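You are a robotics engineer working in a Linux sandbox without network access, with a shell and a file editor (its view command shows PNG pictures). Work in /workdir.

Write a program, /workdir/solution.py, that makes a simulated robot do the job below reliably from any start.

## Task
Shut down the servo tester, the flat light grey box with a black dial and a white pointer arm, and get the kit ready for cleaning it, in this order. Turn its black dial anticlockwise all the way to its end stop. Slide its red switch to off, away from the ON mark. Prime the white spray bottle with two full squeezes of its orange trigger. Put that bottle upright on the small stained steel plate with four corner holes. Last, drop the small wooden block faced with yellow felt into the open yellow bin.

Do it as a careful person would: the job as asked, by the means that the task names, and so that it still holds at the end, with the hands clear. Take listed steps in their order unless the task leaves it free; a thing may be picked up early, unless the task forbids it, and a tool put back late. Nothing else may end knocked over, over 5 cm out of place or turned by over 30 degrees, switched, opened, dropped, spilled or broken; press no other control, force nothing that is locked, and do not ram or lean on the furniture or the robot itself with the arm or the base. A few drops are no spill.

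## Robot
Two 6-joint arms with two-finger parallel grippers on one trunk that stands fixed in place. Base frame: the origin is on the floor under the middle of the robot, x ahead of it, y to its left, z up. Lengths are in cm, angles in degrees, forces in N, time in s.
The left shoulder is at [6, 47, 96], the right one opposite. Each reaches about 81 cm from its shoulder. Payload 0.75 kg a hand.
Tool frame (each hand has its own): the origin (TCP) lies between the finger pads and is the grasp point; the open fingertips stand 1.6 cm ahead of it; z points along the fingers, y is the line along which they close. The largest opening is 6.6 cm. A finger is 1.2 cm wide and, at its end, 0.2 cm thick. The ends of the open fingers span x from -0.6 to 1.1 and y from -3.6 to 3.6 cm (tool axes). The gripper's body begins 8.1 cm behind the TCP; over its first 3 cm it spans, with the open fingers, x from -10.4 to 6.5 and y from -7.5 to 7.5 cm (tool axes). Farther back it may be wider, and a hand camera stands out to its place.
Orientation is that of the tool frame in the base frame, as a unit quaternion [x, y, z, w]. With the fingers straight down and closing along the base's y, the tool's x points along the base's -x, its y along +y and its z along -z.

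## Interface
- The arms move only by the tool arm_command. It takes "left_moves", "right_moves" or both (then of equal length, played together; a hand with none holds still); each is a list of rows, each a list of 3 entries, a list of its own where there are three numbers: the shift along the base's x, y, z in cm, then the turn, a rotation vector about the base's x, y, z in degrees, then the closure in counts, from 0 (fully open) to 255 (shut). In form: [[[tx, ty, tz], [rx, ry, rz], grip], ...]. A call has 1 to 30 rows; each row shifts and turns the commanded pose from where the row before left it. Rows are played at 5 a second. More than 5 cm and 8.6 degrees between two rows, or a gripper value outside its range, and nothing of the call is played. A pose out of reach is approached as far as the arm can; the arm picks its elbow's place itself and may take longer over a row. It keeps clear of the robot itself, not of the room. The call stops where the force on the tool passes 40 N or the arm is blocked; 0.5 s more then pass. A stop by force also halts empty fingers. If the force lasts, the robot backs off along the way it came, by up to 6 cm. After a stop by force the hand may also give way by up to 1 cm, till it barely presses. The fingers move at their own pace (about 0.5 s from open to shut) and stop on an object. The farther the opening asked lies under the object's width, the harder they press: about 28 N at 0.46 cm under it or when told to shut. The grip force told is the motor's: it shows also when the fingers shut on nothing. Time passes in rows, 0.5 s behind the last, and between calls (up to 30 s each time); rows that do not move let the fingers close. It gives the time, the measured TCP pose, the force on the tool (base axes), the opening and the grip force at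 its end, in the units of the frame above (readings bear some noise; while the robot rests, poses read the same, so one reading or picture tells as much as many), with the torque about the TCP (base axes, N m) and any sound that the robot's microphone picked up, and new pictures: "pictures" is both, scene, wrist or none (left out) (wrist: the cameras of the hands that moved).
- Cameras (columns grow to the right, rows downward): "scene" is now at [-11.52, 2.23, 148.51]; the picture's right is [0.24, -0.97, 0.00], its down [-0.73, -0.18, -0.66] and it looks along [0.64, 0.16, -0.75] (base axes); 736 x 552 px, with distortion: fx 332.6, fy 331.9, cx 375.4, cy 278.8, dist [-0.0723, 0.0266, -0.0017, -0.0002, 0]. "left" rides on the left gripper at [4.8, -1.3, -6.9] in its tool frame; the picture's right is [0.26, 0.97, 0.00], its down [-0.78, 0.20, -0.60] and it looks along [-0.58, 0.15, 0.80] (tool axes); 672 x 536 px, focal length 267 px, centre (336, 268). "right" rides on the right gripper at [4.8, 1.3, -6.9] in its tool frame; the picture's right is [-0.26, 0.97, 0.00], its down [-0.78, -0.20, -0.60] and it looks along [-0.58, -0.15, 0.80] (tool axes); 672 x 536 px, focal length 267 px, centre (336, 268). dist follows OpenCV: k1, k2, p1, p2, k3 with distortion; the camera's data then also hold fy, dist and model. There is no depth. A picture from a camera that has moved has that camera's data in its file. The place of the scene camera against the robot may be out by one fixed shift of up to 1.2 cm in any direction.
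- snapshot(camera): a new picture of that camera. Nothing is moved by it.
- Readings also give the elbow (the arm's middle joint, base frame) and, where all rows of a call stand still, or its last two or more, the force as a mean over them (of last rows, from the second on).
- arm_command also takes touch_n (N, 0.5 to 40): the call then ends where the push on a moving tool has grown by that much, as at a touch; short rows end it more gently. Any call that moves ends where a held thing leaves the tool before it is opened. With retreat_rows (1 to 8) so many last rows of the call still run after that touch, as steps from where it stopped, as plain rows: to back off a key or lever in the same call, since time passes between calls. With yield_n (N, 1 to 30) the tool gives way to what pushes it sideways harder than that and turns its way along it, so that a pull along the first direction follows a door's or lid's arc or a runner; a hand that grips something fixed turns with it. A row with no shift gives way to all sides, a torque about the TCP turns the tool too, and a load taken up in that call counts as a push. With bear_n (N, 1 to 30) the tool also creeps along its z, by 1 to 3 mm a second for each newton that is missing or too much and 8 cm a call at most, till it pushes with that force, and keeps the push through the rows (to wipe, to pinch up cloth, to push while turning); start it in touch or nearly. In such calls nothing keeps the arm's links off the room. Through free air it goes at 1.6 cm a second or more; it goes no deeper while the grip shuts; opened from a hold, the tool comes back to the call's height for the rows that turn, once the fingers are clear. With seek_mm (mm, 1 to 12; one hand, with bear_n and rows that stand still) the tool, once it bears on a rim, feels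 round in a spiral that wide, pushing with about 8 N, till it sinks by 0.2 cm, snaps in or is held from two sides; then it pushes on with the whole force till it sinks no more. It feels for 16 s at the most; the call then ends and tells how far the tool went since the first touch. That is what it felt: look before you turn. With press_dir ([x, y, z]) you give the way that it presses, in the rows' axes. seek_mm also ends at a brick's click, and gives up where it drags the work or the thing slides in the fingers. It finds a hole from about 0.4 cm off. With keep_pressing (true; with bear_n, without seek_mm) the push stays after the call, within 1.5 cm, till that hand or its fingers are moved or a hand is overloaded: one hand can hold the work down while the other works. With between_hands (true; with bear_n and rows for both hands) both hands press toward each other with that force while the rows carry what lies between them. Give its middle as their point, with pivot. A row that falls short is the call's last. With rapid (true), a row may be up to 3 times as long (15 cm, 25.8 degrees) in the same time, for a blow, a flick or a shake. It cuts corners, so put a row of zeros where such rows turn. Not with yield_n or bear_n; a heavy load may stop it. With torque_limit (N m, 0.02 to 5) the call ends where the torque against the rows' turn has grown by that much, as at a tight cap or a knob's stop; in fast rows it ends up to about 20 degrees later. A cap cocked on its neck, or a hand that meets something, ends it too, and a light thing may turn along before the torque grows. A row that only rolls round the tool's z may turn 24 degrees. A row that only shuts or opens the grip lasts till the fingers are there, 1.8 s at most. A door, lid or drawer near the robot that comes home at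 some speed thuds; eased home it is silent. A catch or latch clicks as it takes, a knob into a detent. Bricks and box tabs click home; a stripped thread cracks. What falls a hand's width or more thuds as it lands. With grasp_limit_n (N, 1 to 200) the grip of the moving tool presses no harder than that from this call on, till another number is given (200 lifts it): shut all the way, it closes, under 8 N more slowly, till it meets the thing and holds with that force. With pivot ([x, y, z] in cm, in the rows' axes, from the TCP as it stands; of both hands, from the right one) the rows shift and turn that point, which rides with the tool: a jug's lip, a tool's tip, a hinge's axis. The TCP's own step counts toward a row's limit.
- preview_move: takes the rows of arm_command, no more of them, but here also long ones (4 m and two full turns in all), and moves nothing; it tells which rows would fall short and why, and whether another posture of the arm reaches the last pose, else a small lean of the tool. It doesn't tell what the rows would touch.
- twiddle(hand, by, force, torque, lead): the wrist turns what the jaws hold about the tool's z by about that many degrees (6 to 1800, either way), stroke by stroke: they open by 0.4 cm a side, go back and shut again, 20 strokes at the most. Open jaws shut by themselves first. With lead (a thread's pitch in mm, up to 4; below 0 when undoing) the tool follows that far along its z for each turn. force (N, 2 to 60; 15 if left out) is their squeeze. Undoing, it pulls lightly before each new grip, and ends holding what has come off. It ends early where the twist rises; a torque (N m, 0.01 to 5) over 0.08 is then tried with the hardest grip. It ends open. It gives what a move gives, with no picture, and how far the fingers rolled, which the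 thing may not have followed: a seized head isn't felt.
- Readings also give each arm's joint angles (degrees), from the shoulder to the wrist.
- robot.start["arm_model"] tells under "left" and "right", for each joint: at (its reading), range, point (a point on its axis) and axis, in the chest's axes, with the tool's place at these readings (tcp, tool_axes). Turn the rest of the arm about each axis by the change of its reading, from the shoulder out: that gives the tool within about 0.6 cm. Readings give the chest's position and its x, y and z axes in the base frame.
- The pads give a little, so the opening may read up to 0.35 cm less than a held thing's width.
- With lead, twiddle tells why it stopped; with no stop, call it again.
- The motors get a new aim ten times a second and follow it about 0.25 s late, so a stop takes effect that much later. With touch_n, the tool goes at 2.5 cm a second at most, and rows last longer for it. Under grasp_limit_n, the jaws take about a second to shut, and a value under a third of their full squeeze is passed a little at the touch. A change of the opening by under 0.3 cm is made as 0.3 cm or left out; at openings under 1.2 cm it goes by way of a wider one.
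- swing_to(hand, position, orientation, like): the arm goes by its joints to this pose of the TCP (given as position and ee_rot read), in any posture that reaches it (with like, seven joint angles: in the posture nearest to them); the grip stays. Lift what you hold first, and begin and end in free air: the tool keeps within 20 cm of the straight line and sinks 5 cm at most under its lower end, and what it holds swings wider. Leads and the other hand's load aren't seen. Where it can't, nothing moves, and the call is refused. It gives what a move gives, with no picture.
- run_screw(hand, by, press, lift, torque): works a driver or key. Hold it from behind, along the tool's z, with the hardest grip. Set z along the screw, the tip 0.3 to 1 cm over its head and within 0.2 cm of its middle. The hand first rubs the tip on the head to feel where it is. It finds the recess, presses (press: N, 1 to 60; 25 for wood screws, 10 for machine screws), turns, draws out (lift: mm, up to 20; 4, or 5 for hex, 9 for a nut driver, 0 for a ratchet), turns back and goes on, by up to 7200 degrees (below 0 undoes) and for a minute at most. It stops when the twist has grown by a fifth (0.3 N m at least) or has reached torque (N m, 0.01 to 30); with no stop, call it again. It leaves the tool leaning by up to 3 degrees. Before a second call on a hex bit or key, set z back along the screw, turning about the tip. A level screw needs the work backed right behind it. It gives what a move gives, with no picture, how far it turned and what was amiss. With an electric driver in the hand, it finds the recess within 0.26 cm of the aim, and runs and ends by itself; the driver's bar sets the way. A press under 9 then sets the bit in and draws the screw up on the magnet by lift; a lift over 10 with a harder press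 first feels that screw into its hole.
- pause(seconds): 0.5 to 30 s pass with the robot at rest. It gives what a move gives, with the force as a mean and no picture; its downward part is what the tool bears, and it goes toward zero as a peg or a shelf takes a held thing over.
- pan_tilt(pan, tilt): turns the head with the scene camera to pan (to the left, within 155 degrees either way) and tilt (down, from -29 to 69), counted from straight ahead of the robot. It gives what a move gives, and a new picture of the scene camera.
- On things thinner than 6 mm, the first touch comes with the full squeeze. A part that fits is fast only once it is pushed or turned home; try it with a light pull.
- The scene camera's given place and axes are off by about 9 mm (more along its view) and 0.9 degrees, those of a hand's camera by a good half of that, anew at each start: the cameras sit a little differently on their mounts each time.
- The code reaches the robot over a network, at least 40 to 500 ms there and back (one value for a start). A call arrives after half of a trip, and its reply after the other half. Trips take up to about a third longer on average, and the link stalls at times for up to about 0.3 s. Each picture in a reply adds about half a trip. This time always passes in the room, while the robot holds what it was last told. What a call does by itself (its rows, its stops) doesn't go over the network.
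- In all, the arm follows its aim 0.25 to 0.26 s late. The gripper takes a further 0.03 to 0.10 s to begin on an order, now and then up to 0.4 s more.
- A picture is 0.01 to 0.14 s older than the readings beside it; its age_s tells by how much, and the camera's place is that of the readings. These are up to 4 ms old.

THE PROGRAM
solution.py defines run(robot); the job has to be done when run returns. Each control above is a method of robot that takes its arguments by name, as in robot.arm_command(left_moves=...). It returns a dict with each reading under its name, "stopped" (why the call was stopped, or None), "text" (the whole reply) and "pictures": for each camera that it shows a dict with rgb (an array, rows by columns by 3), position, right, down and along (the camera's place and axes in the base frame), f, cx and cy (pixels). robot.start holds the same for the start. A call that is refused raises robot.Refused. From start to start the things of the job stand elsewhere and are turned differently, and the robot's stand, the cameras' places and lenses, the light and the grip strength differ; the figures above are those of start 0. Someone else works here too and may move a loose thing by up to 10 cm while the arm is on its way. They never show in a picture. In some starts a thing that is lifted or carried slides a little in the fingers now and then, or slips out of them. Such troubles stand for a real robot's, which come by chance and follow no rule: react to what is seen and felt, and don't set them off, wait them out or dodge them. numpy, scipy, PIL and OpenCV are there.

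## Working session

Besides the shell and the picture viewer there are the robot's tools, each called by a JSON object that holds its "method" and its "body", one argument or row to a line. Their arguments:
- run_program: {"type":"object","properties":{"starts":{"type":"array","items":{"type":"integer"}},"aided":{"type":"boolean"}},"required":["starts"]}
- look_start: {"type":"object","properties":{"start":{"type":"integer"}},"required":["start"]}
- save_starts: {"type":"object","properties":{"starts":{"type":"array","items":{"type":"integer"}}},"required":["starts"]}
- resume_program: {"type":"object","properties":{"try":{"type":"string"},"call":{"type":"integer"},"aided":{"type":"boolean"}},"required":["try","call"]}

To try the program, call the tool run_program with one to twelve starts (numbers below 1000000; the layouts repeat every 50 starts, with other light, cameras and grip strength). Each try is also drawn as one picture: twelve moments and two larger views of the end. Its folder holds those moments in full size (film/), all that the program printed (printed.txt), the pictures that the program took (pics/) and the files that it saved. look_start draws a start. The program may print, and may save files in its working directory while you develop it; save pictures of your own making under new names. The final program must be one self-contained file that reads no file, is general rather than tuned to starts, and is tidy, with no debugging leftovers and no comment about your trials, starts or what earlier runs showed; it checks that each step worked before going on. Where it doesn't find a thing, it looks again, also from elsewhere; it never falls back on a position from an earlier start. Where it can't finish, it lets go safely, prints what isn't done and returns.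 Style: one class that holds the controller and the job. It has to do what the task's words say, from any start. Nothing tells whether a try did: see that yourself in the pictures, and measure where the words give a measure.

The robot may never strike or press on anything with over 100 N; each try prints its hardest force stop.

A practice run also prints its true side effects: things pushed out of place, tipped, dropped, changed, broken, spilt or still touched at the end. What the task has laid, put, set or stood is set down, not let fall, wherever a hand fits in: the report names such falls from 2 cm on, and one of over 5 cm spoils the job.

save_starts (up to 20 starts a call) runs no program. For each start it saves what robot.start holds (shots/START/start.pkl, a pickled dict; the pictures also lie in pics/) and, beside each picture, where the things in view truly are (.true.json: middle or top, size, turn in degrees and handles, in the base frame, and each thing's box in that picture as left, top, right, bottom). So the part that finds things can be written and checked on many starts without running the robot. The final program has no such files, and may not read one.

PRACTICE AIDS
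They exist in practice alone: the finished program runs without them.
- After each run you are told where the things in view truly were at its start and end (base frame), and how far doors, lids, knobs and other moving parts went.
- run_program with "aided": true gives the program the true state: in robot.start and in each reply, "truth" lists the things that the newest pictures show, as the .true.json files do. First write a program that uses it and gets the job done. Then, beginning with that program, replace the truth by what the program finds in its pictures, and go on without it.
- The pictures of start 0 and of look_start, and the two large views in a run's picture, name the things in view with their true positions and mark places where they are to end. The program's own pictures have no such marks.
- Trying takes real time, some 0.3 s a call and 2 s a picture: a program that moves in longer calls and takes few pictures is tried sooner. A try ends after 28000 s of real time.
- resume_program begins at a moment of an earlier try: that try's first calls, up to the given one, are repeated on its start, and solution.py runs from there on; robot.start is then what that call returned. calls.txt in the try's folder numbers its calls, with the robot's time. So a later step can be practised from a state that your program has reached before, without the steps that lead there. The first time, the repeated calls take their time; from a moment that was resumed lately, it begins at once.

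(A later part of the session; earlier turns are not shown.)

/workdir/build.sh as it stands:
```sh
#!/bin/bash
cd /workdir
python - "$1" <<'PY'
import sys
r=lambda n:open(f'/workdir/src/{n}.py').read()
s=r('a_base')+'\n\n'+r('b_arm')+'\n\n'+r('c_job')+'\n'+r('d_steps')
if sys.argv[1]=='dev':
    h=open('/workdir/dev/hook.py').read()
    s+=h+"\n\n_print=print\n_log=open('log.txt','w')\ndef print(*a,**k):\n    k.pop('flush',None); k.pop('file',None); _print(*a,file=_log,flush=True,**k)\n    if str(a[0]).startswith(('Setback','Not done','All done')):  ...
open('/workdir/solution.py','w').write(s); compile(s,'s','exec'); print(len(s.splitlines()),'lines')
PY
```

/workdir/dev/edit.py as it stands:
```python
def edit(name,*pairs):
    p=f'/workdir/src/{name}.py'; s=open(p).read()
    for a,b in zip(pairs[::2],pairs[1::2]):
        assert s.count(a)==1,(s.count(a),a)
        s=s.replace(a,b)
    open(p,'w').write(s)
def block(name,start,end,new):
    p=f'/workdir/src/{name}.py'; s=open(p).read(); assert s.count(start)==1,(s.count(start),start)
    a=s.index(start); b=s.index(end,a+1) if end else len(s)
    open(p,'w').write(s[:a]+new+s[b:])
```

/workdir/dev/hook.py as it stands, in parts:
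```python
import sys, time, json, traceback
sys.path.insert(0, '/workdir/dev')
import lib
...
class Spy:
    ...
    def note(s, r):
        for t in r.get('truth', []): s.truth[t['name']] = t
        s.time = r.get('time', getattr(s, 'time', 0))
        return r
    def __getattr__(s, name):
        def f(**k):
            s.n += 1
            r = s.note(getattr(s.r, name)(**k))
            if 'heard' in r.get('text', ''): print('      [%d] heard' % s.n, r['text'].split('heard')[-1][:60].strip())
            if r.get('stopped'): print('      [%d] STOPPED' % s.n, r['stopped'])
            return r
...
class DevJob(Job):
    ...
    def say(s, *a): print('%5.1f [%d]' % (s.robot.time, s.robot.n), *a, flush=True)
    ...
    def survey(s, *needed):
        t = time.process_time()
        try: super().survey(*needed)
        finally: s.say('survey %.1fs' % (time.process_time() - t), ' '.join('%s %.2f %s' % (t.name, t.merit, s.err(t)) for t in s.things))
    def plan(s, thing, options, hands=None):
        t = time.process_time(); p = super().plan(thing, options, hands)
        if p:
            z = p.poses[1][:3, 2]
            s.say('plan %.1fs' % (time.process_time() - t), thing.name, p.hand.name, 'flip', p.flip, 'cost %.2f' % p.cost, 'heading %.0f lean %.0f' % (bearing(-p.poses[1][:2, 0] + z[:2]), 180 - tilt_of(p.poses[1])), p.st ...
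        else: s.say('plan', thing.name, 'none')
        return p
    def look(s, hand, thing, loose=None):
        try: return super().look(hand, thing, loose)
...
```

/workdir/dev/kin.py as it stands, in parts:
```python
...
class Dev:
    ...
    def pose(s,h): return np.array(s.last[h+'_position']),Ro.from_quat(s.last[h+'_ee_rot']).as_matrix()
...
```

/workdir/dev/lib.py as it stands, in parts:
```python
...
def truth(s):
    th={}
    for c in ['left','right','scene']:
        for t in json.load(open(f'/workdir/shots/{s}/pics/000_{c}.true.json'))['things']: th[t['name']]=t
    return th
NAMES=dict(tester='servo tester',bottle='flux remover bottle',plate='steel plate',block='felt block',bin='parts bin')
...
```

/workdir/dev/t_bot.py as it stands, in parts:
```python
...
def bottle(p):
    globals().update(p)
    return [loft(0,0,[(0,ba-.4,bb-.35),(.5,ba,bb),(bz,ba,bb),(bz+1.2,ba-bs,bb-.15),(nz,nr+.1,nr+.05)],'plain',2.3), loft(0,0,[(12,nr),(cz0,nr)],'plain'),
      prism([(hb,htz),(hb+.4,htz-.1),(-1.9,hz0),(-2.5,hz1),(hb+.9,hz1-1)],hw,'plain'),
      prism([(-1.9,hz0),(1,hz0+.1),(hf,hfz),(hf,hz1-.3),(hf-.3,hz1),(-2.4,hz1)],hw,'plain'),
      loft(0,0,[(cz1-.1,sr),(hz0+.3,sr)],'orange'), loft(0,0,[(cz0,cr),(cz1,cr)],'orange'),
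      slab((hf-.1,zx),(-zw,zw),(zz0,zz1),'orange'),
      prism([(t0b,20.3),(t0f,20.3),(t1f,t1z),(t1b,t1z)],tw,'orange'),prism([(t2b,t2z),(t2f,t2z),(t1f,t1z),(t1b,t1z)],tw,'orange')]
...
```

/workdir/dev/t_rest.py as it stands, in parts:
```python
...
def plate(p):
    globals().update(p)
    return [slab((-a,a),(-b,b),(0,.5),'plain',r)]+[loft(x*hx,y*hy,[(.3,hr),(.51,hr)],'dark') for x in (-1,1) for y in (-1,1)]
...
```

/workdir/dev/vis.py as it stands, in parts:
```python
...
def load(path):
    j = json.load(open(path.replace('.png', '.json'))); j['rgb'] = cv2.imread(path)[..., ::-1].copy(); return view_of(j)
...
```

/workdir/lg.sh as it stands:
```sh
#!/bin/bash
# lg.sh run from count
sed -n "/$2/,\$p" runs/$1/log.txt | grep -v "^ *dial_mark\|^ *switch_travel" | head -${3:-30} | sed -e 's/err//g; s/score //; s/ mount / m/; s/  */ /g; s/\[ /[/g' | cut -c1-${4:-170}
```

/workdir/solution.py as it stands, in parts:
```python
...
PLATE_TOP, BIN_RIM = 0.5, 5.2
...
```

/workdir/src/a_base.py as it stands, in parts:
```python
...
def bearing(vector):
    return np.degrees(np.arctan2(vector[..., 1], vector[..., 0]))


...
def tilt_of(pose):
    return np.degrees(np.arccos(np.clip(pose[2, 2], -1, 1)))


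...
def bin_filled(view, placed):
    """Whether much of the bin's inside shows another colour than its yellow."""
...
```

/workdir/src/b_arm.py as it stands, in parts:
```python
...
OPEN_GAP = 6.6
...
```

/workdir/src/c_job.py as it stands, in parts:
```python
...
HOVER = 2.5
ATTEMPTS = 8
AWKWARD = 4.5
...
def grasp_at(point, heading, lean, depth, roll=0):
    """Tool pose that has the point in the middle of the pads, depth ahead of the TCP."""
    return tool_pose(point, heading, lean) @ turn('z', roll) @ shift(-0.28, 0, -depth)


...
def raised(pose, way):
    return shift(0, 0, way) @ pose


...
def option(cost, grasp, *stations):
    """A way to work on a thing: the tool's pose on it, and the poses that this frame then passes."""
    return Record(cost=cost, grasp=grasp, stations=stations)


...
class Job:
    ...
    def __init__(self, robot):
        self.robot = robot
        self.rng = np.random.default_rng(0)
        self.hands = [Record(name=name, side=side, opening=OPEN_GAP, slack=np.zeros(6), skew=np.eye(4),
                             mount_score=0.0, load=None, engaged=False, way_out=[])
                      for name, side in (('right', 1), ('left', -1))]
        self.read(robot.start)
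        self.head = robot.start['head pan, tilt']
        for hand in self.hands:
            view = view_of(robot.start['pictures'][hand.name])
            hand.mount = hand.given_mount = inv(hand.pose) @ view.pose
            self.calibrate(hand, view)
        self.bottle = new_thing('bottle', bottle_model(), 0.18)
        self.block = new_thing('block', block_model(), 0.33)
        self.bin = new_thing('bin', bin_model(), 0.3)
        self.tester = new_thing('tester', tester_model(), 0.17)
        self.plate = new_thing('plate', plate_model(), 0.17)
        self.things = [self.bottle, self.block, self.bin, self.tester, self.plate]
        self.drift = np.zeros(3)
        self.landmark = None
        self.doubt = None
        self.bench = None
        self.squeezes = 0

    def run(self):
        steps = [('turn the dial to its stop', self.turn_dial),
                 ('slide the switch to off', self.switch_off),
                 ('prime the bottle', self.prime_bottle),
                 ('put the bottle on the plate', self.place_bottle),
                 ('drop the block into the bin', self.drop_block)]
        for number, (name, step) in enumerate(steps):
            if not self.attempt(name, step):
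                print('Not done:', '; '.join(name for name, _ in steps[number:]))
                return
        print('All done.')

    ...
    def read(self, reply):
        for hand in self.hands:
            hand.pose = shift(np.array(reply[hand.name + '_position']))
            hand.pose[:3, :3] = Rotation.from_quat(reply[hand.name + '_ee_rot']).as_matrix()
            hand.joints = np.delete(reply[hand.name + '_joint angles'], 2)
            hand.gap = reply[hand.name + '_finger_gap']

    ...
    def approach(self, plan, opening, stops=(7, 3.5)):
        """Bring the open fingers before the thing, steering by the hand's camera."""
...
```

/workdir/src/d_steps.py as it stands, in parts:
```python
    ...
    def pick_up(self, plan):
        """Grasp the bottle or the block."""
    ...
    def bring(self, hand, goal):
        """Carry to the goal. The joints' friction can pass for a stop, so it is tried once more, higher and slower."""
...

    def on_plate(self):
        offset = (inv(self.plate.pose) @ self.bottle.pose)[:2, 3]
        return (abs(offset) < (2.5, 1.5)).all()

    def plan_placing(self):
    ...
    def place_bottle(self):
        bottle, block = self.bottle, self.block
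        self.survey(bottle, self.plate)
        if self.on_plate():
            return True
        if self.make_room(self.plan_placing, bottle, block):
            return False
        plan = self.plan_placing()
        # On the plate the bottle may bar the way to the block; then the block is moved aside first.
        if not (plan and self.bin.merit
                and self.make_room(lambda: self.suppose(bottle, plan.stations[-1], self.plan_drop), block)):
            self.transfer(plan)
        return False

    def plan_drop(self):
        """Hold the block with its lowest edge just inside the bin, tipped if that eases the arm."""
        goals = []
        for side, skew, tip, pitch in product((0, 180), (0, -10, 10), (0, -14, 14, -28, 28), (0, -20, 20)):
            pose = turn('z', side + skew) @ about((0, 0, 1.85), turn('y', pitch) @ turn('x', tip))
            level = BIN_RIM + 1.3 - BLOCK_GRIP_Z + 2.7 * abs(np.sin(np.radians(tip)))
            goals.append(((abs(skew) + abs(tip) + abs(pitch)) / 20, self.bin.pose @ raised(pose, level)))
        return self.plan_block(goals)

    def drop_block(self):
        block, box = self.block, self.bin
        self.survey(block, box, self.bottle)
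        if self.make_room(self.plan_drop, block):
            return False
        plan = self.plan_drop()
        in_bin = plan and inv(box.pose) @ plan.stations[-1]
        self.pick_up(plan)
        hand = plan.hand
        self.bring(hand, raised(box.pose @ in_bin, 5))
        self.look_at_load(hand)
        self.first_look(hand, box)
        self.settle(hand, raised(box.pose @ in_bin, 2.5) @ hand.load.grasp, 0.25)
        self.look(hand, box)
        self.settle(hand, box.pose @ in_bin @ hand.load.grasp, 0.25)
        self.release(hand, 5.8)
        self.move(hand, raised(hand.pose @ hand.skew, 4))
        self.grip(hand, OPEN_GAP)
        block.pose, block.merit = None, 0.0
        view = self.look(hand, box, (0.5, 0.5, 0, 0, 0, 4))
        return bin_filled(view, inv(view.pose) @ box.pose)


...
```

```bash
cd /workdir && cat > /tmp/e4.py <<'E'
import sys; sys.path.insert(0,'/workdir/dev')
from edit import *
edit('c_job','ATTEMPTS = 8','ATTEMPTS = 12',
"""                 ('drop the block into the bin', self.drop_block)]""","""                 ('drop the block into the bin', self.drop_block),
                 ('see that the bottle still stands on the plate', self.keep_bottle)]""",
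"""        self.squeezes = 0
""","""        self.squeezes = 0
        self.dropped = False
""")
edit('d_steps',"""    def on_plate(self):
        offset = (inv(self.plate.pose) @ self.bottle.pose)[:2, 3]
        return (abs(offset) < (2.5, 1.5)).all()
""","""    def on_plate(self, tolerance):
        offset = (inv(self.plate.pose) @ self.bottle.pose)[:2, 3]
        return (abs(offset) < (tolerance + 0.7, tolerance)).all()
""",
"""        if self.on_plate():
            return True
""","""        if self.on_plate(1.5):
            return True
""",
"""        if not (plan and self.bin.merit
""","""        if not (plan and self.bin.merit and not self.dropped
""",
"""    def plan_drop(self):""","""    def keep_bottle(self):
        self.survey(self.bottle, self.plate)
        return self.on_plate(2.5) or self.place_bottle()

    def plan_drop(self):""",
"""        self.survey(block, box, self.bottle)
        if self.make_room(self.plan_drop, block):
            return False
        plan = self.plan_drop()
        in_bin = plan and inv(box.pose) @ plan.stations[-1]
        self.pick_up(plan)
        hand = plan.hand
""","""        if self.dropped and self.sight_bin():
            return True
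        self.dropped = False
        if not self.keep_bottle():
            return False
        self.survey(block, box)
        if self.make_room(self.plan_drop, block):
            return False
        plan = self.plan_drop()
        if not plan and self.make_room(self.plan_drop, self.bottle):
            return False
        in_bin = plan and inv(box.pose) @ plan.stations[-1]
        self.pick_up(plan)
        hand = plan.hand
""",
"""        self.bring(hand, raised(box.pose @ in_bin, 5))
""","""        self.dropped = True
        self.bring(hand, raised(box.pose @ in_bin, 5))
""",
"""    def drop_block(self):""","""    def sight_bin(self):
        \"\"\"Whether the block has left the bench and a look from near shows it in the bin.\"\"\"
        self.survey(self.bin)
        plan = self.plan(self.bin, [option(lean / 50, grasp_at((0, 0, BIN_RIM), heading, lean, 0))
                                    for heading, lean in product(range(0, 360, 30), (0, 20, 40))])
        view = self.approach(plan, OPEN_GAP, stops=[7])
        return bin_filled(view, inv(view.pose) @ self.bin.pose)

    def drop_block(self):""")
s=open('/workdir/dev/hook.py').read()
s=s.replace("""    def plan(s, thing, options, hands=None):
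        t = time.process_time(); p = super().plan(thing, options, hands)
        if p:
            z = p.poses[1][:3, 2]
            s.say('plan %.1fs' % (time.process_time() - t), thing.name, p.hand.name, 'flip', p.flip, 'cost %.2f' % p.cost, 'heading %.0f lean %.0f' % (bearing(-p.poses[1][:2, 0] + z[:2]), 180 - tilt_of(p.poses[1])), p.start.round())
        else: s.say('plan', thing.name, 'none')
        return p
""","""    def approach(s, p, *a, **k):
        if p:
            z = p.poses[1][:3, 2]
            s.say('plan', p.thing.name, p.hand.name, 'flip', p.flip, 'cost %.2f' % p.cost, 'heading %.0f lean %.0f' % (bearing(-p.poses[1][:2, 0] + z[:2]), 180 - tilt_of(p.poses[1])), p.start.round(), 'goal', p.stations[-1][:2, 3].round() if len(p.stations) else '')
        return super().approach(p, *a, **k)
    def poke(s, p):
        s.say('POKE'); super().poke(p)
    def lift(s, hand, level):
        super().lift(hand, level); s.say('  lifted %.1f' % (hand.load.thing.pose[2, 3] - hand.load.height), 'gap', hand.gap)
    def make_room(s, *a):
        t = time.process_time(); r = super().make_room(*a)
        if r or time.process_time() - t > 3: s.say('ROOM', r, '%.0fs' % (time.process_time() - t))
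        return r
""")
s=s.replace("""        for t in r.get('truth', []): s.truth[t['name']] = t
""","""        for t in r.get('truth', []):
            o = s.truth.get(t['name'])
            if o and t['name'] in lib.NAMES.values() and 'centre' in t and norm(np.subtract(t['centre'], o['centre'])) > 0.8:
                print('      [%d] MOVED' % s.n, t['name'][-6:], np.round(o['centre'], 1), '>', np.round(t['centre'], 1), 'yaw', o.get('yaw'), '>', t.get('yaw'), t.get('tilt', ''))
            s.truth[t['name']] = t
""")
s=s.replace("print('      [%d] STOPPED' % s.n, r['stopped'])","print('      [%d] STOPPED' % s.n, r['stopped'], [(r[h + '_position'], r[h + '_force'], r[h + '_joint angles']) for h in ('left', 'right') if h + '_moves' in k or k.get('hand') == h])")
open('/workdir/dev/hook.py','w').write(s)
E
python /tmp/e4.py; ./build.sh dev; grep -n "dropped" src/*.py
```

```text
1468 lines
src/c_job.py:78:        self.dropped = False
src/d_steps.py:282:        if not (plan and self.bin.merit and not self.dropped
src/d_steps.py:310:        if self.dropped and self.sight_bin():
src/d_steps.py:312:        self.dropped = False
src/d_steps.py:324:        self.dropped = True
```

{"method": "run_program", "body": {
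  "starts": [2,5,24,9,16,22],
  "aided": true
}}

```text
start 2: the program ran to its end; ended at 280 s after 176 calls; force stops 0; side effects: none; picture: runs/019_start2/film.png
truly, at the start (base frame, cm): servo dial middle [52.4, -41.1, 94.3], turned to 80.0 degrees (shut 0.0, open 120.0); servo tester switch middle [50.6, -37.6, 93.8], slid to 1.0 (shut 0.0, open 1.0); flux remover bottle trigger middle [55.4, -26.0, 108.0], turned to -0.0 degrees (shut 0.0, open 20.0); flux remover bottle middle [56.9, -28.7, 101.2], turned -61.0 degrees; steel plate middle [57.0, -3.0, 90.2], turned -90.0 degrees; felt block middle [45.6, 0.6, 91.8], turned 73.0 degrees; parts bin middle [55.8, 21.4, 92.6], turned -28.0 degrees; vice screw bar middle [33.6, 62.0, 94.6], turned to 0.0 degrees (shut 0.0, open 200.0); vice jaw middle [41.1, 62.0, 97.0], slid to 0.0 (shut 0.0, open 8.0); sanding block middle [49.0, 41.0, 91.5], turned -85.0 degrees; sweep key middle [49.5, -44.2, 93.4], slid to -0.0 (shut 0.0, open 0.2); printed panel middle [62.0, 41.0, 90.6], turned -87.0 degrees; servo tester middle [53.0, -45.0, 92.7], turned -90.0 degrees
truly, at the end (base frame, cm): servo dial middle [51.7, -41.3, 94.3], turned to 0.0 degrees (shut 0.0, open 120.0); servo tester switch middle [48.7, -37.9, 93.8], slid to -0.0 (shut 0.0, open 1.0); flux remover bottle trigger middle [56.3, -0.5, 108.5], turned to -0.0 degrees (shut 0.0, open 20.0); flux remover bottle middle [57.9, -3.1, 101.7], turned -60.0 degrees; steel plate middle [57.0, -3.0, 90.2], turned -90.0 degrees; felt block middle [56.1, 21.9, 92.2], turned -38.0 degrees; parts bin middle [55.9, 21.6, 92.6], turned -28.0 degrees; vice screw bar middle [33.6, 62.0, 94.6], turned to 0.0 degrees (shut 0.0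, open 200.0); vice jaw middle [41.1, 62.0, 97.0], slid to 0.0 (shut 0.0, open 8.0); sweep key middle [48.9, -44.5, 93.4], slid to -0.0 (shut 0.0, open 0.2); servo horn middle [52.8, -48.9, 95.8], turned to -60.0 degrees (shut -70.0, open 70.0); sanding block middle [49.0, 41.0, 91.5], turned -85.0 degrees; servo tester middle [52.4, -45.2, 92.7], turned -88.0 degrees; printed panel middle [62.0, 41.0, 90.6], turned -87.0 degrees
truly, parts that move: servo dial turns from 0 (shut) to 120 (open) degrees: 80 at the start, -0 to 80.3 on the way, 0 at the end; servo tester switch slides from 0 (shut) to 10 (open) mm: 10 at the start, -0 to 10 on the way, -0 at the end; flux remover bottle trigger turns from 0 (shut) to 20 (open) degrees: -0 at the start, -0 to 20 on the way, -0 at the end; vice screw bar turns from 0 (shut) to 200 (open) degrees: 0 at the start, 0 to 0 on the way, 0 at the end; vice jaw slides from 0 (shut) to 80 (open) mm: 0 at the start, 0 to 0 on the way, 0 at the end; sweep key slides from 0 (shut) to 2 (open) mm: -0 at the start, -0 to -0 on the way, -0 at the end; servo horn turns from -70 (shut) to 70 (open) degrees: 20 at the start, -60 to 20.1 on the way, -60 at the end; test key slides from 0 (shut) to 2 (open) mm: -0 at the start, -0 to -0 on the way, -0 at the end
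All done.

start 5: the program ran to its end; ended at 785 s after 661 calls; force stops 28, the hardest at 40 N; side effects: none; picture: runs/019_start5/film.png
truly, at the start (base frame, cm): servo dial middle [62.4, -26.1, 94.3], turned to 80.0 degrees (shut 0.0, open 120.0); servo tester switch middle [60.6, -22.6, 93.8], slid to 1.0 (shut 0.0, open 1.0); flux remover bottle trigger middle [62.6, -17.5, 108.0], turned to -0.0 degrees (shut 0.0, open 20.0); flux remover bottle middle [62.2, -14.4, 101.2], turned 97.0 degrees; steel plate middle [67.0, 12.0, 90.2], turned -90.0 degrees; felt block middle [56.6, 1.4, 91.8], turned 55.0 degrees; parts bin middle [64.1, 32.5, 92.6], turned -56.0 degrees; sanding block middle [59.0, 56.0, 91.5], turned -85.0 degrees; vice screw bar middle [43.6, 77.0, 94.6], turned to 0.0 degrees (shut 0.0, open 200.0); vice jaw middle [51.1, 77.0, 97.0], slid to 0.0 (shut 0.0, open 8.0); wire brush middle [56.5, -82.0, 92.0], turned -88.0 degrees
truly, at the end (base frame, cm): servo dial middle [61.7, -25.9, 94.3], turned to 0.0 degrees (shut 0.0, open 120.0); servo tester switch middle [58.8, -22.5, 93.8], slid to -0.0 (shut 0.0, open 1.0); flux remover bottle trigger middle [66.3, -13.0, 108.0], turned to -0.0 degrees (shut 0.0, open 20.0); flux remover bottle middle [65.2, -10.2, 101.2], turned 113.0 degrees; steel plate middle [67.0, 12.0, 90.2], turned -90.0 degrees; felt block middle [56.6, 1.4, 91.8], turned 55.0 degrees; parts bin middle [64.1, 32.5, 92.6], turned -56.0 degrees; vice screw bar middle [43.6, 77.0, 94.6], turned to 0.0 degrees (shut 0.0, open 200.0); vice jaw middle [51.1, 77.0, 97.0], slid to 0.0 (shut 0.0, open 8.0); sanding block middle [59.0, 56.0, 91.5], turned -85.0 degrees; servo horn middle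 [62.9, -33.4, 95.8], turned to -60.0 degrees (shut -70.0, open 70.0)
truly, parts that move: servo dial turns from 0 (shut) to 120 (open) degrees: 80 at the start, -0 to 80.1 on the way, 0 at the end; servo tester switch slides from 0 (shut) to 10 (open) mm: 10 at the start, -0 to 10 on the way, -0 at the end; flux remover bottle trigger turns from 0 (shut) to 20 (open) degrees: -0 at the start, -0 to 20 on the way, -0 at the end; vice screw bar turns from 0 (shut) to 200 (open) degrees: 0 at the start, 0 to 0 on the way, 0 at the end; vice jaw slides from 0 (shut) to 80 (open) mm: 0 at the start, 0 to 0 on the way, 0 at the end; servo horn turns from -70 (shut) to 70 (open) degrees: 20 at the start, -60 to 20 on the way, -60 at the end; sweep key slides from 0 (shut) to 2 (open) mm: -0 at the start, -0 to -0 on the way, -0 at the end; test key slides from 0 (shut) to 2 (open) mm: -0 at the start, -0 to -0 on the way, -0 at the end
he bottle on the plate): stopped in row 2 (right hand): the force on the tool passed its limit at 40 N (the readings are from after the stop); the commanded pose is now the measured one
Setback (put the bottle on the plate): stopped in row 3 (right hand): the force on the tool passed its limit at 40 N (the readings are from after the stop); the commanded pose is now the measured one
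Setback (put the bottle on the plate): stopped in row 3 (right hand): the force on the tool passed its limit at 40 N (the readings are from after the stop); the commanded pose is now the measured one
Setback (put the bottle on the plate): stopped in row 3 (right hand): the force on the tool passed its limit at 40 N (the readings are from after the stop); the commanded pose is now the measured one
Setback (put the bottle on the plate): stopped in row 4 (right hand): the force on the tool passed its limit at 40 N (the readings are from after the stop); the commanded pose is now the measured one
Setback (put the bottle on the plate): stopped in row 3 (right hand): the force on the tool passed its limit at 40 N (the readings are from after the stop); the commanded pose is now the measured one
Setback (put the bottle on the plate): stopped in row 3 (right hand): the force on the tool passed its limit at 40 N (the readings are from after the stop); the commanded pose is now the measured one
Setback (put the bottle on the plate): stopped in row 3 (right hand): the force on the tool passed its limit at 40 N (the readings are from after the stop); the commanded pose is now the measured one
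Setback (put the bottle on the plate): stopped in row 3 (right hand): the force on the tool passed its limit at 40 N (the readings are from after the stop); the commanded pose is now the measured one
Setback (put the bottle on the plate): stopped in row 3 (right hand): the force on the tool passed its limit at 40 N (the readings are from after the stop); the commanded pose is now the measured one
Setback (put the bottle on the plate): stopped in row 2 (right hand): the force on the tool passed its limit at 40 N (the readings are from after the stop); the commanded pose is now the measured one
Setback (put the bottle on the plate): stopped in row 3 (right hand): the force on the tool passed its limit at 40 N (the readings are from after the stop); the commanded pose is now the measured one
Not done: put the bottle on the plate; drop the block into the bin; see that the bottle still stands on the plate

start 24: the program ran to its end; ended at 615 s after 397 calls; force stops 10, the hardest at 40 N; side effects: spray tipped; servo jig was pushed out of place; spray was dropped, not set down; picture: runs/019_start24/film.png
truly, at the start (base frame, cm): servo dial middle [62.4, -31.1, 94.3], turned to 80.0 degrees (shut 0.0, open 120.0); servo tester switch middle [60.6, -27.6, 93.8], slid to 1.0 (shut 0.0, open 1.0); flux remover bottle trigger middle [70.0, -14.7, 108.0], turned to -0.0 degrees (shut 0.0, open 20.0); flux remover bottle middle [69.4, -11.7, 101.2], turned 102.0 degrees; steel plate middle [65.4, 4.3, 90.2], turned -90.0 degrees; felt block middle [55.3, 0.3, 91.8], turned 89.0 degrees; parts bin middle [58.8, 30.2, 92.6], turned 146.0 degrees; vice screw bar middle [43.6, 72.0, 94.6], turned to 0.0 degrees (shut 0.0, open 200.0); vice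 jaw middle [51.1, 72.0, 97.0], slid to 0.0 (shut 0.0, open 8.0); sanding block middle [59.0, 51.0, 91.5], turned -85.0 degrees
truly, at the end (base frame, cm): servo dial middle [59.1, -40.0, 94.3], turned to 0.0 degrees (shut 0.0, open 120.0); servo tester switch middle [54.9, -38.4, 93.8], slid to 0.0 (shut 0.0, open 1.0); flux remover bottle trigger middle [56.1, -64.5, 91.6], turned to -0.0 degrees (shut 0.0, open 20.0); flux remover bottle middle [56.3, -57.1, 92.2], turned 23.0 degrees; steel plate middle [65.4, 4.3, 90.2], turned -90.0 degrees; felt block middle [55.3, 0.3, 91.8], turned 89.0 degrees; parts bin middle [58.8, 30.2, 92.6], turned 146.0 degrees; sweep key middle [58.2, -44.2, 93.4], slid to -0.0 (shut 0.0, open 0.2); sanding block middle [59.0, 51.0, 91.5], turned -85.0 degrees; servo horn middle [63.7, -46.1, 95.8], turned to -60.0 degrees (shut -70.0, open 70.0); servo tester middle [61.6, -43.0, 92.7], turned -59.0 degrees
truly, parts that move: servo dial turns from 0 (shut) to 120 (open) degrees: 80 at the start, -0 to 80 on the way, 0 at the end; servo tester switch slides from 0 (shut) to 10 (open) mm: 10 at the start, -0 to 10 on the way, 0 at the end; flux remover bottle trigger turns from 0 (shut) to 20 (open) degrees: -0 at the start, -0 to 20 on the way, -0 at the end; vice screw bar turns from 0 (shut) to 200 (open) degrees: 0 at the start, 0 to 0 on the way, 0 at the end; vice jaw slides from 0 (shut) to 80 (open) mm: 0 at the start, 0 to 0 on the way, 0 at the end; servo horn turns from -70 (shut) to 70 (open) degrees: 20 at the start, -60 to 20 on the way, -60 at the end; sweep key slides from 0 (shut) to 2 (open) mm: -0 at the start, -0 to -0 on the way, -0 at the end; test key slides from 0 (shut) to 2 (open) mm: -0 at the start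, -0 to -0 on the way, -0 at the end
Setback (turn the dial to its stop): the tester is 4 cm from where it seemed to be
Setback (put the bottle on the plate): stopped in row 3 (right hand): the force on the tool passed its limit at 40 N (the readings are from after the stop); the commanded pose is now the measured one
Setback (put the bottle on the plate): stopped in row 2 (right hand): the force on the tool passed its limit at 40 N (the readings are from after the stop); the commanded pose is now the measured one
Setback (put the bottle on the plate): stopped in row 9 (right hand): the force on the tool passed its limit at 40 N (the readings are from after the stop); the commanded pose is now the measured one
Setback (put the bottle on the plate): stopped in row 4 (right hand): the force on the tool passed its limit at 40 N (the readings are from after the stop); the commanded pose is now the measured one
Setback (put the bottle on the plate): stopped in row 2 (right hand): the force on the tool passed its limit at 40 N (the readings are from after the stop); the commanded pose is now the measured one
Setback (put the bottle on the plate): the bottle is not to be seen
Setback (put the bottle on the plate): no hand gets at it
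Setback (put the bottle on the plate): no hand gets at it
Setback (put the bottle on the plate): the bottle is not to be seen
Setback (put the bottle on the plate): no hand gets at it
Setback (put the bottle on the plate): no hand gets at it
Setback (put the bottle on the plate): no hand gets at it
Not done: put the bottle on the plate; drop the block into the bin; see that the bottle still stands on the plate

start 9: the program ran to its end; ended at 669 s after 471 calls; force stops 18, the hardest at 40 N; side effects: none; picture: runs/019_start9/film.png
truly, at the start (base frame, cm): servo dial middle [57.4, -26.1, 94.3], turned to 80.0 degrees (shut 0.0, open 120.0); servo tester switch middle [55.6, -22.6, 93.8], slid to 1.0 (shut 0.0, open 1.0); flux remover bottle middle [56.2, -6.4, 101.2], turned 173.0 degrees; steel plate middle [59.5, 14.4, 90.2], turned -90.0 degrees; felt block middle [50.7, 20.6, 91.8], turned 96.0 degrees; parts bin middle [55.5, 35.4, 92.6], turned 24.0 degrees; sanding block middle [54.0, 56.0, 91.5], turned -85.0 degrees; vice screw bar middle [38.6, 77.0, 94.6], turned to 0.0 degrees (shut 0.0, open 200.0); vice jaw middle [46.1, 77.0, 97.0], slid to 0.0 (shut 0.0, open 8.0); wire brush middle [51.5, -82.0, 92.0], turned -88.0 degrees
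truly, at the end (base frame, cm): servo dial middle [57.0, -26.1, 94.3], turned to 0.0 degrees (shut 0.0, open 120.0); servo tester switch middle [53.9, -22.8, 93.8], slid to 0.0 (shut 0.0, open 1.0); flux remover bottle middle [56.6, -6.8, 101.2], turned 171.0 degrees; steel plate middle [59.5, 14.4, 90.2], turned -90.0 degrees; felt block middle [50.1, 25.7, 91.8], turned 176.0 degrees; parts bin middle [55.5, 35.4, 92.6], turned 24.0 degrees; vice screw bar middle [38.6, 77.0, 94.6], turned to 0.0 degrees (shut 0.0, open 200.0); vice jaw middle [46.1, 77.0, 97.0], slid to 0.0 (shut 0.0, open 8.0); sanding block middle [54.0, 56.0, 91.5], turned -85.0 degrees; servo horn middle [58.4, -33.6, 95.8], turned to -60.0 degrees (shut -70.0, open 70.0); sweep key middle [54.3, -29.4, 93.4], slid to -0.0 (shut 0.0, open 0.2)
truly, parts that move: servo dial turns from 0 (shut) to 120 (open) degrees: 80 at the start, -0 to 80.5 on the way, 0 at the end; servo tester switch slides from 0 (shut) to 10 (open) mm: 10 at the start, -0 to 10 on the way, 0 at the end; vice screw bar turns from 0 (shut) to 200 (open) degrees: 0 at the start, 0 to 0 on the way, 0 at the end; vice jaw slides from 0 (shut) to 80 (open) mm: 0 at the start, 0 to 0 on the way, 0 at the end; servo horn turns from -70 (shut) to 70 (open) degrees: 20 at the start, -60 to 20.3 on the way, -60 at the end; sweep key slides from 0 (shut) to 2 (open) mm: -0 at the start, -0 to -0 on the way, -0 at the end; test key slides from 0 (shut) to 2 (open) mm: -0 at the start, -0 to -0 on the way, -0 at the end; flux remover bottle trigger turns from 0 (shut) to 20 (open) degrees: -0 at the start, -0 to 20 on the way, -0 at the end
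Setback (put the bottle on the plate): stopped in row 4 (left hand): the force on the tool passed its limit at 40 N (the readings are from after the stop); the commanded pose is now the measured one
Setback (put the bottle on the plate): stopped in row 4 (left hand): the force on the tool passed its limit at 40 N (the readings are from after the stop); the commanded pose is now the measured one
Setback (put the bottle on the plate): the bottle is not where it was
Setback (put the bottle on the plate): stopped in row 2 (left hand): the force on the tool passed its limit at 40 N (the readings are from after the stop); the commanded pose is now the measured one
Setback (put the bottle on the plate): the bottle is not where it was
Setback (put the bottle on the plate): stopped in row 4 (left hand): the force on the tool passed its limit at 40 N (the readings are from after the stop); the commanded pose is now the measured one
Setback (put the bottle on the plate): stopped in row 4 (left hand): the force on the tool passed its limit at 40 N (the readings are from after the stop); the commanded pose is now the measured one
Setback (put the bottle on the plate): stopped in row 4 (left hand): the force on the tool passed its limit at 40 N (the readings are from after the stop); the commanded pose is now the measured one
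Setback (put the bottle on the plate): stopped in row 3 (left hand): the force on the tool passed its limit at 40 N (the readings are from after the stop); the commanded pose is now the measured one
Setback (put the bottle on the plate): stopped in row 4 (left hand): the force on the tool passed its limit at 40 N (the readings are from after the stop); the commanded pose is now the measured one
Setback (put the bottle on the plate): stopped in row 4 (left hand): the force on the tool passed its limit at 40 N (the readings are from after the stop); the commanded pose is now the measured one
Not done: put the bottle on the plate; drop the block into the bin; see that the bottle still stands on the plate

start 16: the program ran to its end; ended at 551 s after 358 calls; force stops 8, the hardest at 40 N; side effects: none; picture: runs/019_start16/film.png
truly, at the start (base frame, cm): servo dial middle [57.4, -26.1, 94.3], turned to 80.0 degrees (shut 0.0, open 120.0); servo tester switch middle [55.6, -22.6, 93.8], slid to 1.0 (shut 0.0, open 1.0); flux remover bottle trigger middle [59.7, -14.5, 108.0], turned to -0.0 degrees (shut 0.0, open 20.0); flux remover bottle middle [56.8, -13.5, 101.2], turned 160.0 degrees; steel plate middle [63.2, 6.8, 90.2], turned 4.0 degrees; felt block middle [48.4, 0.9, 91.8], turned -135.0 degrees; parts bin middle [59.6, 39.7, 92.6], turned -133.0 degrees; sanding block middle [54.0, 56.0, 91.5], turned -85.0 degrees; vice screw bar middle [38.6, 77.0, 94.6], turned to 0.0 degrees (shut 0.0, open 200.0); vice jaw middle [46.1, 77.0, 97.0], slid to 0.0 (shut 0.0, open 8.0); sweep key middle [54.5, -29.2, 93.4], slid to -0.0 (shut 0.0, open 0.2); servo tester middle [58.0, -30.0, 92.7], turned -90.0 degrees; servo horn middle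 [58.6, -34.8, 95.8], turned to 20.1 degrees (shut -70.0, open 70.0)
truly, at the end (base frame, cm): servo dial middle [56.8, -26.1, 94.3], turned to 0.0 degrees (shut 0.0, open 120.0); servo tester switch middle [53.9, -22.6, 93.8], slid to 0.0 (shut 0.0, open 1.0); flux remover bottle trigger middle [64.5, -0.7, 108.0], turned to -0.0 degrees (shut 0.0, open 20.0); flux remover bottle middle [61.7, -1.9, 101.2], turned -157.0 degrees; steel plate middle [63.2, 6.8, 90.2], turned 4.0 degrees; felt block middle [53.0, -4.5, 91.8], turned -110.0 degrees; parts bin middle [59.6, 39.7, 92.6], turned -133.0 degrees; vice screw bar middle [38.6, 77.0, 94.6], turned to 0.0 degrees (shut 0.0, open 200.0); vice jaw middle [46.1, 77.0, 97.0], slid to 0.0 (shut 0.0, open 8.0); sanding block middle [54.0, 56.0, 91.5], turned -85.0 degrees; servo horn middle [57.8, -33.7, 95.8], turned to -60.0 degrees (shut -70.0, open 70.0); sweep key middle [53.9, -29.2, 93.4], slid to -0.0 (shut 0.0, open 0.2)
truly, parts that move: servo dial turns from 0 (shut) to 120 (open) degrees: 80 at the start, -0 to 80 on the way, 0 at the end; servo tester switch slides from 0 (shut) to 10 (open) mm: 10 at the start, -0 to 10 on the way, 0 at the end; flux remover bottle trigger turns from 0 (shut) to 20 (open) degrees: -0 at the start, -0 to 20 on the way, -0 at the end; vice screw bar turns from 0 (shut) to 200 (open) degrees: 0 at the start, 0 to 0 on the way, 0 at the end; vice jaw slides from 0 (shut) to 80 (open) mm: 0 at the start, 0 to 0 on the way, 0 at the end; sweep key slides from 0 (shut) to 2 (open) mm: -0 at the start, -0 to -0 on the way, -0 at the end; servo horn turns from -70 (shut) to 70 (open) degrees: 20.1 at the start, -60 to 20.1 on the way, -60 at the end; test key slides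 from 0 (shut) to 2 (open) mm: -0 at the start, -0 to -0 on the way, -0 at the end
Setback (put the bottle on the plate): the bottle is 4 cm from where it seemed to be
Setback (put the bottle on the plate): stopped in row 20 (left hand): the force on the tool passed its limit at 40 N (the readings are from after the stop); the commanded pose is now the measured one
Setback (put the bottle on the plate): stopped in row 4 (left hand): the force on the tool passed its limit at 40 N (the readings are from after the stop); the commanded pose is now the measured one
Setback (put the bottle on the plate): stopped in row 4 (left hand): the force on the tool passed its limit at 40 N (the readings are from after the stop); the commanded pose is now the measured one
Setback (put the bottle on the plate): the bottle is not where it was
Setback (put the bottle on the plate): stopped in row 3 (left hand): the force on the tool passed its limit at 40 N (the readings are from after the stop); the commanded pose is now the measured one
Not done: put the bottle on the plate; drop the block into the bin; see that the bottle still stands on the plate

start 22: the program ran to its end; ended at 513 s after 398 calls; force stops 4, the hardest at 40 N; side effects: spray tipped; spray on the floor; picture: runs/019_start22/film.png
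truly, at the start (base frame, cm): servo dial middle [57.4, -26.1, 94.3], turned to 80.0 degrees (shut 0.0, open 120.0); servo tester switch middle [55.6, -22.6, 93.8], slid to 1.0 (shut 0.0, open 1.0); flux remover bottle trigger middle [56.7, -0.9, 108.0], turned to -0.0 degrees (shut 0.0, open 20.0); flux remover bottle middle [59.8, -0.8, 101.2], turned 1.0 degrees; steel plate middle [62.0, 12.0, 90.2], turned -90.0 degrees; felt block middle [49.4, 12.1, 91.8], turned 91.0 degrees; parts bin middle [54.1, 35.2, 92.6], turned 46.0 degrees; wire brush middle [51.5, -82.0, 92.0], turned -88.0 degrees
truly, at the end (base frame, cm): servo dial middle [57.1, -27.3, 94.3], turned to 0.0 degrees (shut 0.0, open 120.0); servo tester switch middle [54.1, -24.0, 93.8], slid to -0.0 (shut 0.0, open 1.0); flux remover bottle trigger middle [64.7, 65.9, 1.8], turned to -0.0 degrees (shut 0.0, open 20.0); flux remover bottle middle [63.1, 73.2, 2.3], turned 167.0 degrees; steel plate middle [62.0, 12.0, 90.2], turned -90.0 degrees; felt block middle [49.4, 12.1, 91.8], turned 91.0 degrees; parts bin middle [54.1, 35.2, 92.6], turned 46.0 degrees; sanding block middle [54.0, 56.0, 91.5], turned -85.0 degrees; servo horn middle [58.5, -34.8, 95.8], turned to -60.0 degrees (shut -70.0, open 70.0); sweep key middle [54.5, -30.6, 93.4], slid to -0.0 (shut 0.0, open 0.2)
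truly, parts that move: servo dial turns from 0 (shut) to 120 (open) degrees: 80 at the start, -0 to 80 on the way, 0 at the end; servo tester switch slides from 0 (shut) to 10 (open) mm: 10 at the start, -0 to 10 on the way, -0 at the end; flux remover bottle trigger turns from 0 (shut) to 20 (open) degrees: -0 at the start, -0 to -0 on the way, -0 at the end; servo horn turns from -70 (shut) to 70 (open) degrees: 20 at the start, -60 to 20 on the way, -60 at the end; sweep key slides from 0 (shut) to 2 (open) mm: -0 at the start, -0 to -0 on the way, -0 at the end; vice screw bar turns from 0 (shut) to 200 (open) degrees: 0 at the start, 0 to 0 on the way, 0 at the end; vice jaw slides from 0 (shut) to 80 (open) mm: 0 at the start, 0 to 0 on the way, 0 at the end; test key slides from 0 (shut) to 2 (open) mm: -0 at the start, -0 to -0 on the way, -0 at the end
Setback (turn the dial to its stop): the tester is not where it was
Setback (prime the bottle): stopped in row 2 (right hand): the force on the tool passed its limit at 40 N (the readings are from after the stop); the commanded pose is now the measured one
Setback (prime the bottle): stopped in row 3 (right hand): the force on the tool passed its limit at 40 N (the readings are from after the stop); the commanded pose is now the measured one
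Setback (prime the bottle): the bottle is 4 cm from where it seemed to be
Setback (prime the bottle): the bottle is not to be seen
Setback (prime the bottle): the bottle is not to be seen
Setback (prime the bottle): the bottle is not to be seen
Setback (prime the bottle): the bottle is not to be seen
Setback (prime the bottle): the bottle is not to be seen
Setback (prime the bottle): the bottle is not to be seen
Setback (prime the bottle): the bottle is not to be seen
Setback (prime the bottle): the bottle is not to be seen
Setback (prime the bottle): the bottle is not to be seen
Not done: prime the bottle; put the bottle on the plate; drop the block into the bin; see that the bottle still stands on the plate
```

```bash
cd /workdir && ./lg.sh 019_start9 "== put the" 60 250 | sed 's/the force on the tool passed.*measured one//' | tail -42; echo; ./lg.sh 019_start22 "== prime" 40 250 | sed 's/the force on the tool passed.*measured one//'
```

```text
161.6 [110] survey 0.4s bottle 0.41 (-0.2 -0.7 -0.2 y-3 t0) block 0.76 (-0.0 -0.0 0.0 y-0 t0) bin 0.65 (0.4 0.4 0.0 y2 t0) tester 0.41 (-0.8 -0.6 0.1 y-0 t0) plate 0.56 (-0.3 -0.1 0.0 y-1 t0)
161.6 [110] plan bottle left flip -1 cost 1.24 heading -26 lean 88 [62. 27. 91. 60. -43. -50.] goal [59. 14.]
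170.6 [116] look bottle 0.50 seen 0.98 (-0.5 -0.0 -0.2 y0 t0) d [-0.44 0.61 -0.01 3.49] skew [0.5 -0.8 2.1] m0.89
173.8 [119] look bottle 0.48 seen 0.98 (-0.5 0.0 -0.2 y0 t0) d [0.06 0.04 -0.02 0.14] skew [0.3 -0.7 2.2] m0.89
175.6 [121] look bottle 0.35 seen 1.00 (-0.4 0.1 -0.2 y0 t0) d [0.06 0.07 0.01 -0.09] skew [-0.1 -0.8 2.3] m0.89
182.6 [127] closed in, miss [0.04 0.09 -0. ] [0.3 0.1 -0.1]
185.7 [129] pinch gap 2.75
 [131] MOVED bottle [56.9 -7.1 101.9] > [57.1 -7.1 102.8] yaw 172.0 > 172.0 1
 [132] STOPPED stopped in row 2 (left hand):  [([55.59, -6.87, 106.39], [-6.5, 6.3, -1.8], [56.0, 47.3, 0.0, 50.9, 84.5, 
 [133] MOVED bottle [56.9 -7.1 102.5] > [57. -7.3 103.6] yaw 172.0 > 172.0 2
194.1 [135] lifted 2.7 gap 2.75
 [136] MOVED bottle [57. -7.1 103.9] > [56.9 -6.7 101.8] yaw 172.0 > 172.0 4
 [136] STOPPED stopped in row 4 (left hand):  [([55.83, -6.54, 105.78], [-13.0, 20.1, -4.5], [55.7, 47.2, 0.0, 50.4, 90.3
Setback (put the bottle on the plate): stopped in row 4 (left hand): 
 [137] MOVED bottle [56.9 -6.7 101.8] > [57.1 -7.1 104.6] yaw 172.0 > 172.0 3
197.1 [137] lifted 3.5 gap 2.75
 [138] MOVED bottle [57.1 -7.1 104.6] > [56.6 -7.3 102.3] yaw 172.0 > 172.0 2
 [139] MOVED bottle [56.6 -7.3 102.3] > [56.7 -6.9 101.2] yaw 172.0 > 172.0 0
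200.4 [139] slow move miss [0.14 -0.11 -0.52] gap 2.75
210.8 [145] == put the bottle on the plate
210.8 [146] survey 0.4s bottle 0.37 (-0.4 0.1 -0.2 y-3 t0) block 0.82 (-0.2 0.8 0.0 y-1 t0) bin 0.72 (0.2 1.2 0.0 y2 t0) tester 0.40 (-0.9 0.2 0.1 y-0 t0) plate 0.50 (-0.5 0.7 0.0 y-1 t0)
210.8 [146] plan bottle left flip -1 cost 1.04 heading -26 lean 88 [62. 25. 93. 59. -43. -49.] goal [59. 15.]
220.8 [152] look bottle 0.53 seen 0.98 (-0.7 0.1 -0.2 y-1 t0) d [-0.26 -0.03 -0.01 2.82] skew [0.2 -1. 2.2] m0.89
224.2 [155] look bottle 0.45 seen 0.98 (-0.6 0.1 -0.3 y-0 t0) d [0.11 -0.02 -0.02 0.38] skew [0.2 -0.6 2.2] m0.89
226.0 [157] look bottle 0.36 seen 1.00 (-0.5 0.1 -0.3 y-0 t0) d [0.05 0.05 0. -0.05] skew [-0.1 -0.7 2.4] m0.89
234.9 [165] closed in, miss [0.09 0.02 0.18] [-0.6 -0.2 0. ]
237.4 [167] pinch gap 2.77
 [169] MOVED bottle [56.6 -7.2 101.7] > [56.8 -7.2 102.8] yaw 171.0 > 171.0 0
 [170] STOPPED stopped in row 2 (left hand):  [([55.4, -6.76, 106.12], [-4.4, 6.0, -1.6], [55.8, 46.3, 0.0, 53.1, 82.5, -
 [171] MOVED bottle [56.8 -7.2 102.4] > [56.9 -7.2 103.5] yaw 171.0 > 172.0 2
246.0 [173] lifted 2.8 gap 2.77
 [174] MOVED bottle [56.9 -7.3 103.9] > [56.9 -7. 102.4] yaw 172.0 > 172.0 3
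 [174] STOPPED stopped in row 4 (left hand):  [([55.63, -6.65, 106.2], [-14.6, 21.2, -4.1], [55.5, 46.2, 0.0, 51.8, 88.1,
Setback (put the bottle on the plate): stopped in row 4 (left hand): 
 [175] MOVED bottle [56.9 -7. 102.4] > [57. -7.2 104.1] yaw 172.0 > 172.0 2
248.8 [175] lifted 3.0 gap 2.77
 [176] MOVED bottle [57. -7.2 104.1] > [56.4 -7.5 102.6] yaw 172.0 > 171.0 1
 [177] MOVED bottle [56.4 -7.5 102.6] > [56.5 -7. 101.3] yaw 171.0 > 171.0 0
252.1 [177] slow move miss [0.22 -0.05 -0.58] gap 2.77
261.5 [182] == put the bottle on the plate
261.5 [183] survey 0.4s bottle 0.34 (-0.4 0.1 -0.3 y-3 t0) block 0.73 (-0.3 0.8 0.0 y-1 t0) bin 0.71 (0.1 1.2 0.0 y2 t0) tester 0.38 (-1.0 0.2 0.1 y-0 t0) plate 0.54 (-0.6 0.7 0.0 y-1 t0)
261.5 [183] plan bottle left flip -1 cost 1.02 heading -27 lean 88 [62. 25. 94. 59. -43. -49.] goal [59. 15.]

 94.9 [78] == prime the bottle
 94.9 [79] survey 0.4s bottle 0.61 (0.0 0.4 0.0 y0 t0) block 0.95 (-0.2 0.4 0.0 y2 t0) bin 0.61 (-1.5 0.1 0.0 y-2 t0) tester 0.40 (1.0 -0.2 -0.1 y1 t0) plate 0.42 (-0.1 0.5 0.0 y3 t0)
 94.9 [79] plan bottle right flip 1 cost 1.77 heading 11 lean 88 [60. 28. 87. -109. 53. 121.] goal [52. -0.]
102.2 [85] look bottle 0.49 seen 0.99 (-0.6 0.1 0.1 y-0 t0) d [0.63 0.3 0.09 -0.57] skew [-0.4 2.5 3.8] m0.89
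104.6 [88] look bottle 0.45 seen 0.99 (-0.5 0.2 0.1 y-0 t0) d [-0.07 -0.09 0.01 0.19] skew [-0.7 2.7 4. ] m0.89
106.0 [90] look bottle 0.38 seen 1.00 (-0.4 0.1 0.1 y-0 t0) d [-0.12 0.05 0.02 -0.21] skew [-0.4 2.7 3.9] m0.89
111.8 [96] closed in, miss [-0.02 0.01 -0.1 ] [0.2 0.3 -0.5]
113.9 [98] pinch gap 2.75
 [100] MOVED bottle [59.8 -0.6 101.4] > [60. -0.5 102.4] yaw 2.0 > 2.0 1
 [101] STOPPED stopped in row 2 (right hand):  [([60.36, -0.45, 106.73], [2.8, 2.9, -1.2], [51.0, 46.1, 0.0, 54.9, -102.2
 [104] STOPPED stopped in row 2 (right hand):  [([60.52, -0.12, 107.91], [-0.2, 0.0, -0.4], [51.0, 46.3, 0.0, 51.5, -97.0
Setback (prime the bottle): stopped in row 2 (right hand): 
121.8 [104] lifted 2.2 gap 2.73
 [105] MOVED bottle [60. -0.2 103.2] > [59.7 -0.4 101.6] yaw 2.0 > 2.0 1
124.6 [106] slow move miss [0.07 -0.26 -0.92] gap 2.75
133.6 [112] == prime the bottle
133.6 [113] survey 0.4s bottle 0.59 (-0.5 0.2 0.1 y-0 t0) block 0.91 (-0.7 0.1 0.0 y2 t0) bin 0.59 (-1.9 -0.2 0.0 y-2 t0) tester 0.49 (0.5 -0.5 -0.1 y1 t0) plate 0.52 (-0.6 0.2 0.0 y3 t0)
133.6 [113] plan bottle right flip -1 cost 1.66 heading 12 lean 88 [61. 27. 89. 71. -53. -58.] goal [54. -5.]
142.1 [119] look bottle 0.61 seen 0.99 (-0.1 2.5 0.1 y3 t0) d [-0.5 -2.34 -0.01 2.84] skew [0.9 -0.2 4. ] m0.89
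144.7 [122] look bottle 0.52 seen 0.99 (-0.0 2.2 0.1 y2 t0) d [-0.05 0.36 0. -1.03] skew [2.2 -0.4 4.3] m0.89
146.1 [124] look bottle 0.50 seen 0.99 (0.1 2.1 0.1 y1 t0) d [-0.08 0.07 -0.01 -0.43] skew [2.4 -0.1 4.4] m0.89
153.4 [132] closed in, miss [-0.05 0.05 0.37] [0.2 0. -0.2]
155.6 [134] pinch gap 2.73
 [136] MOVED bottle [59.8 -0.4 101.7] > [59.9 -0.4 102.5] yaw 2.0 > 2.0 1
159.3 [137] lifted 1.1 gap 2.73
 [138] STOPPED stopped in row 3 (right hand):  [([60.7, 1.5, 105.69], [-14.9, -18.8, -3.1], [50.4, 47.7, 0.0, 51.2, 84.5,
 [139] MOVED bottle [59.8 -0.5 101.8] > [59.8 -0.2 102.8] yaw 2.0 > 2.0 3
164.4 [141] lifted 1.9 gap 2.73
 [142] MOVED bottle [59.9 -0.2 103. ] > [59.9 -0.3 102.2] yaw 2.0 > 3.0 4
 [142] STOPPED stopped in row 3 (right hand):  [([60.87, 1.83, 106.12], [-10.8, -13.8, -4.0], [50.3, 48.0, 0.0, 48.5, 91.
Setback (prime the bottle): stopped in row 3 (right hand): 
 [143] MOVED bottle [59.9 -0.3 102.2] > [59.9 0.2 103.4] yaw 3.0 > 3.0 2
166.7 [143] lifted 2.9 gap 2.9
 [144] MOVED bottle [59.9 0.2 103.4] > [59.7 0.1 102.1] yaw 3.0 > 2.0 1
 [145] MOVED bottle [59.7 0.1 102.1] > [59.6 -0.3 101.3] yaw 2.0 > 1.0 3
169.8 [145] slow move miss [0.22 0.09 -1.21] gap 2.86
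 [147] MOVED bottle [59.9 0.1 101.3] > [50.7 -0.9 101.2] yaw 0.0 > 76.0 0
 [148] MOVED bottle [50.7 -0.9 101.2] > [28.1 9.1 17.9] yaw 76.0 > -133.0 125
 [149] MOVED bottle [28.1 9.1 17.9] > [63.1 73.2 2.3] yaw -133.0 > 168.0 94
 [149] heard : thud
```

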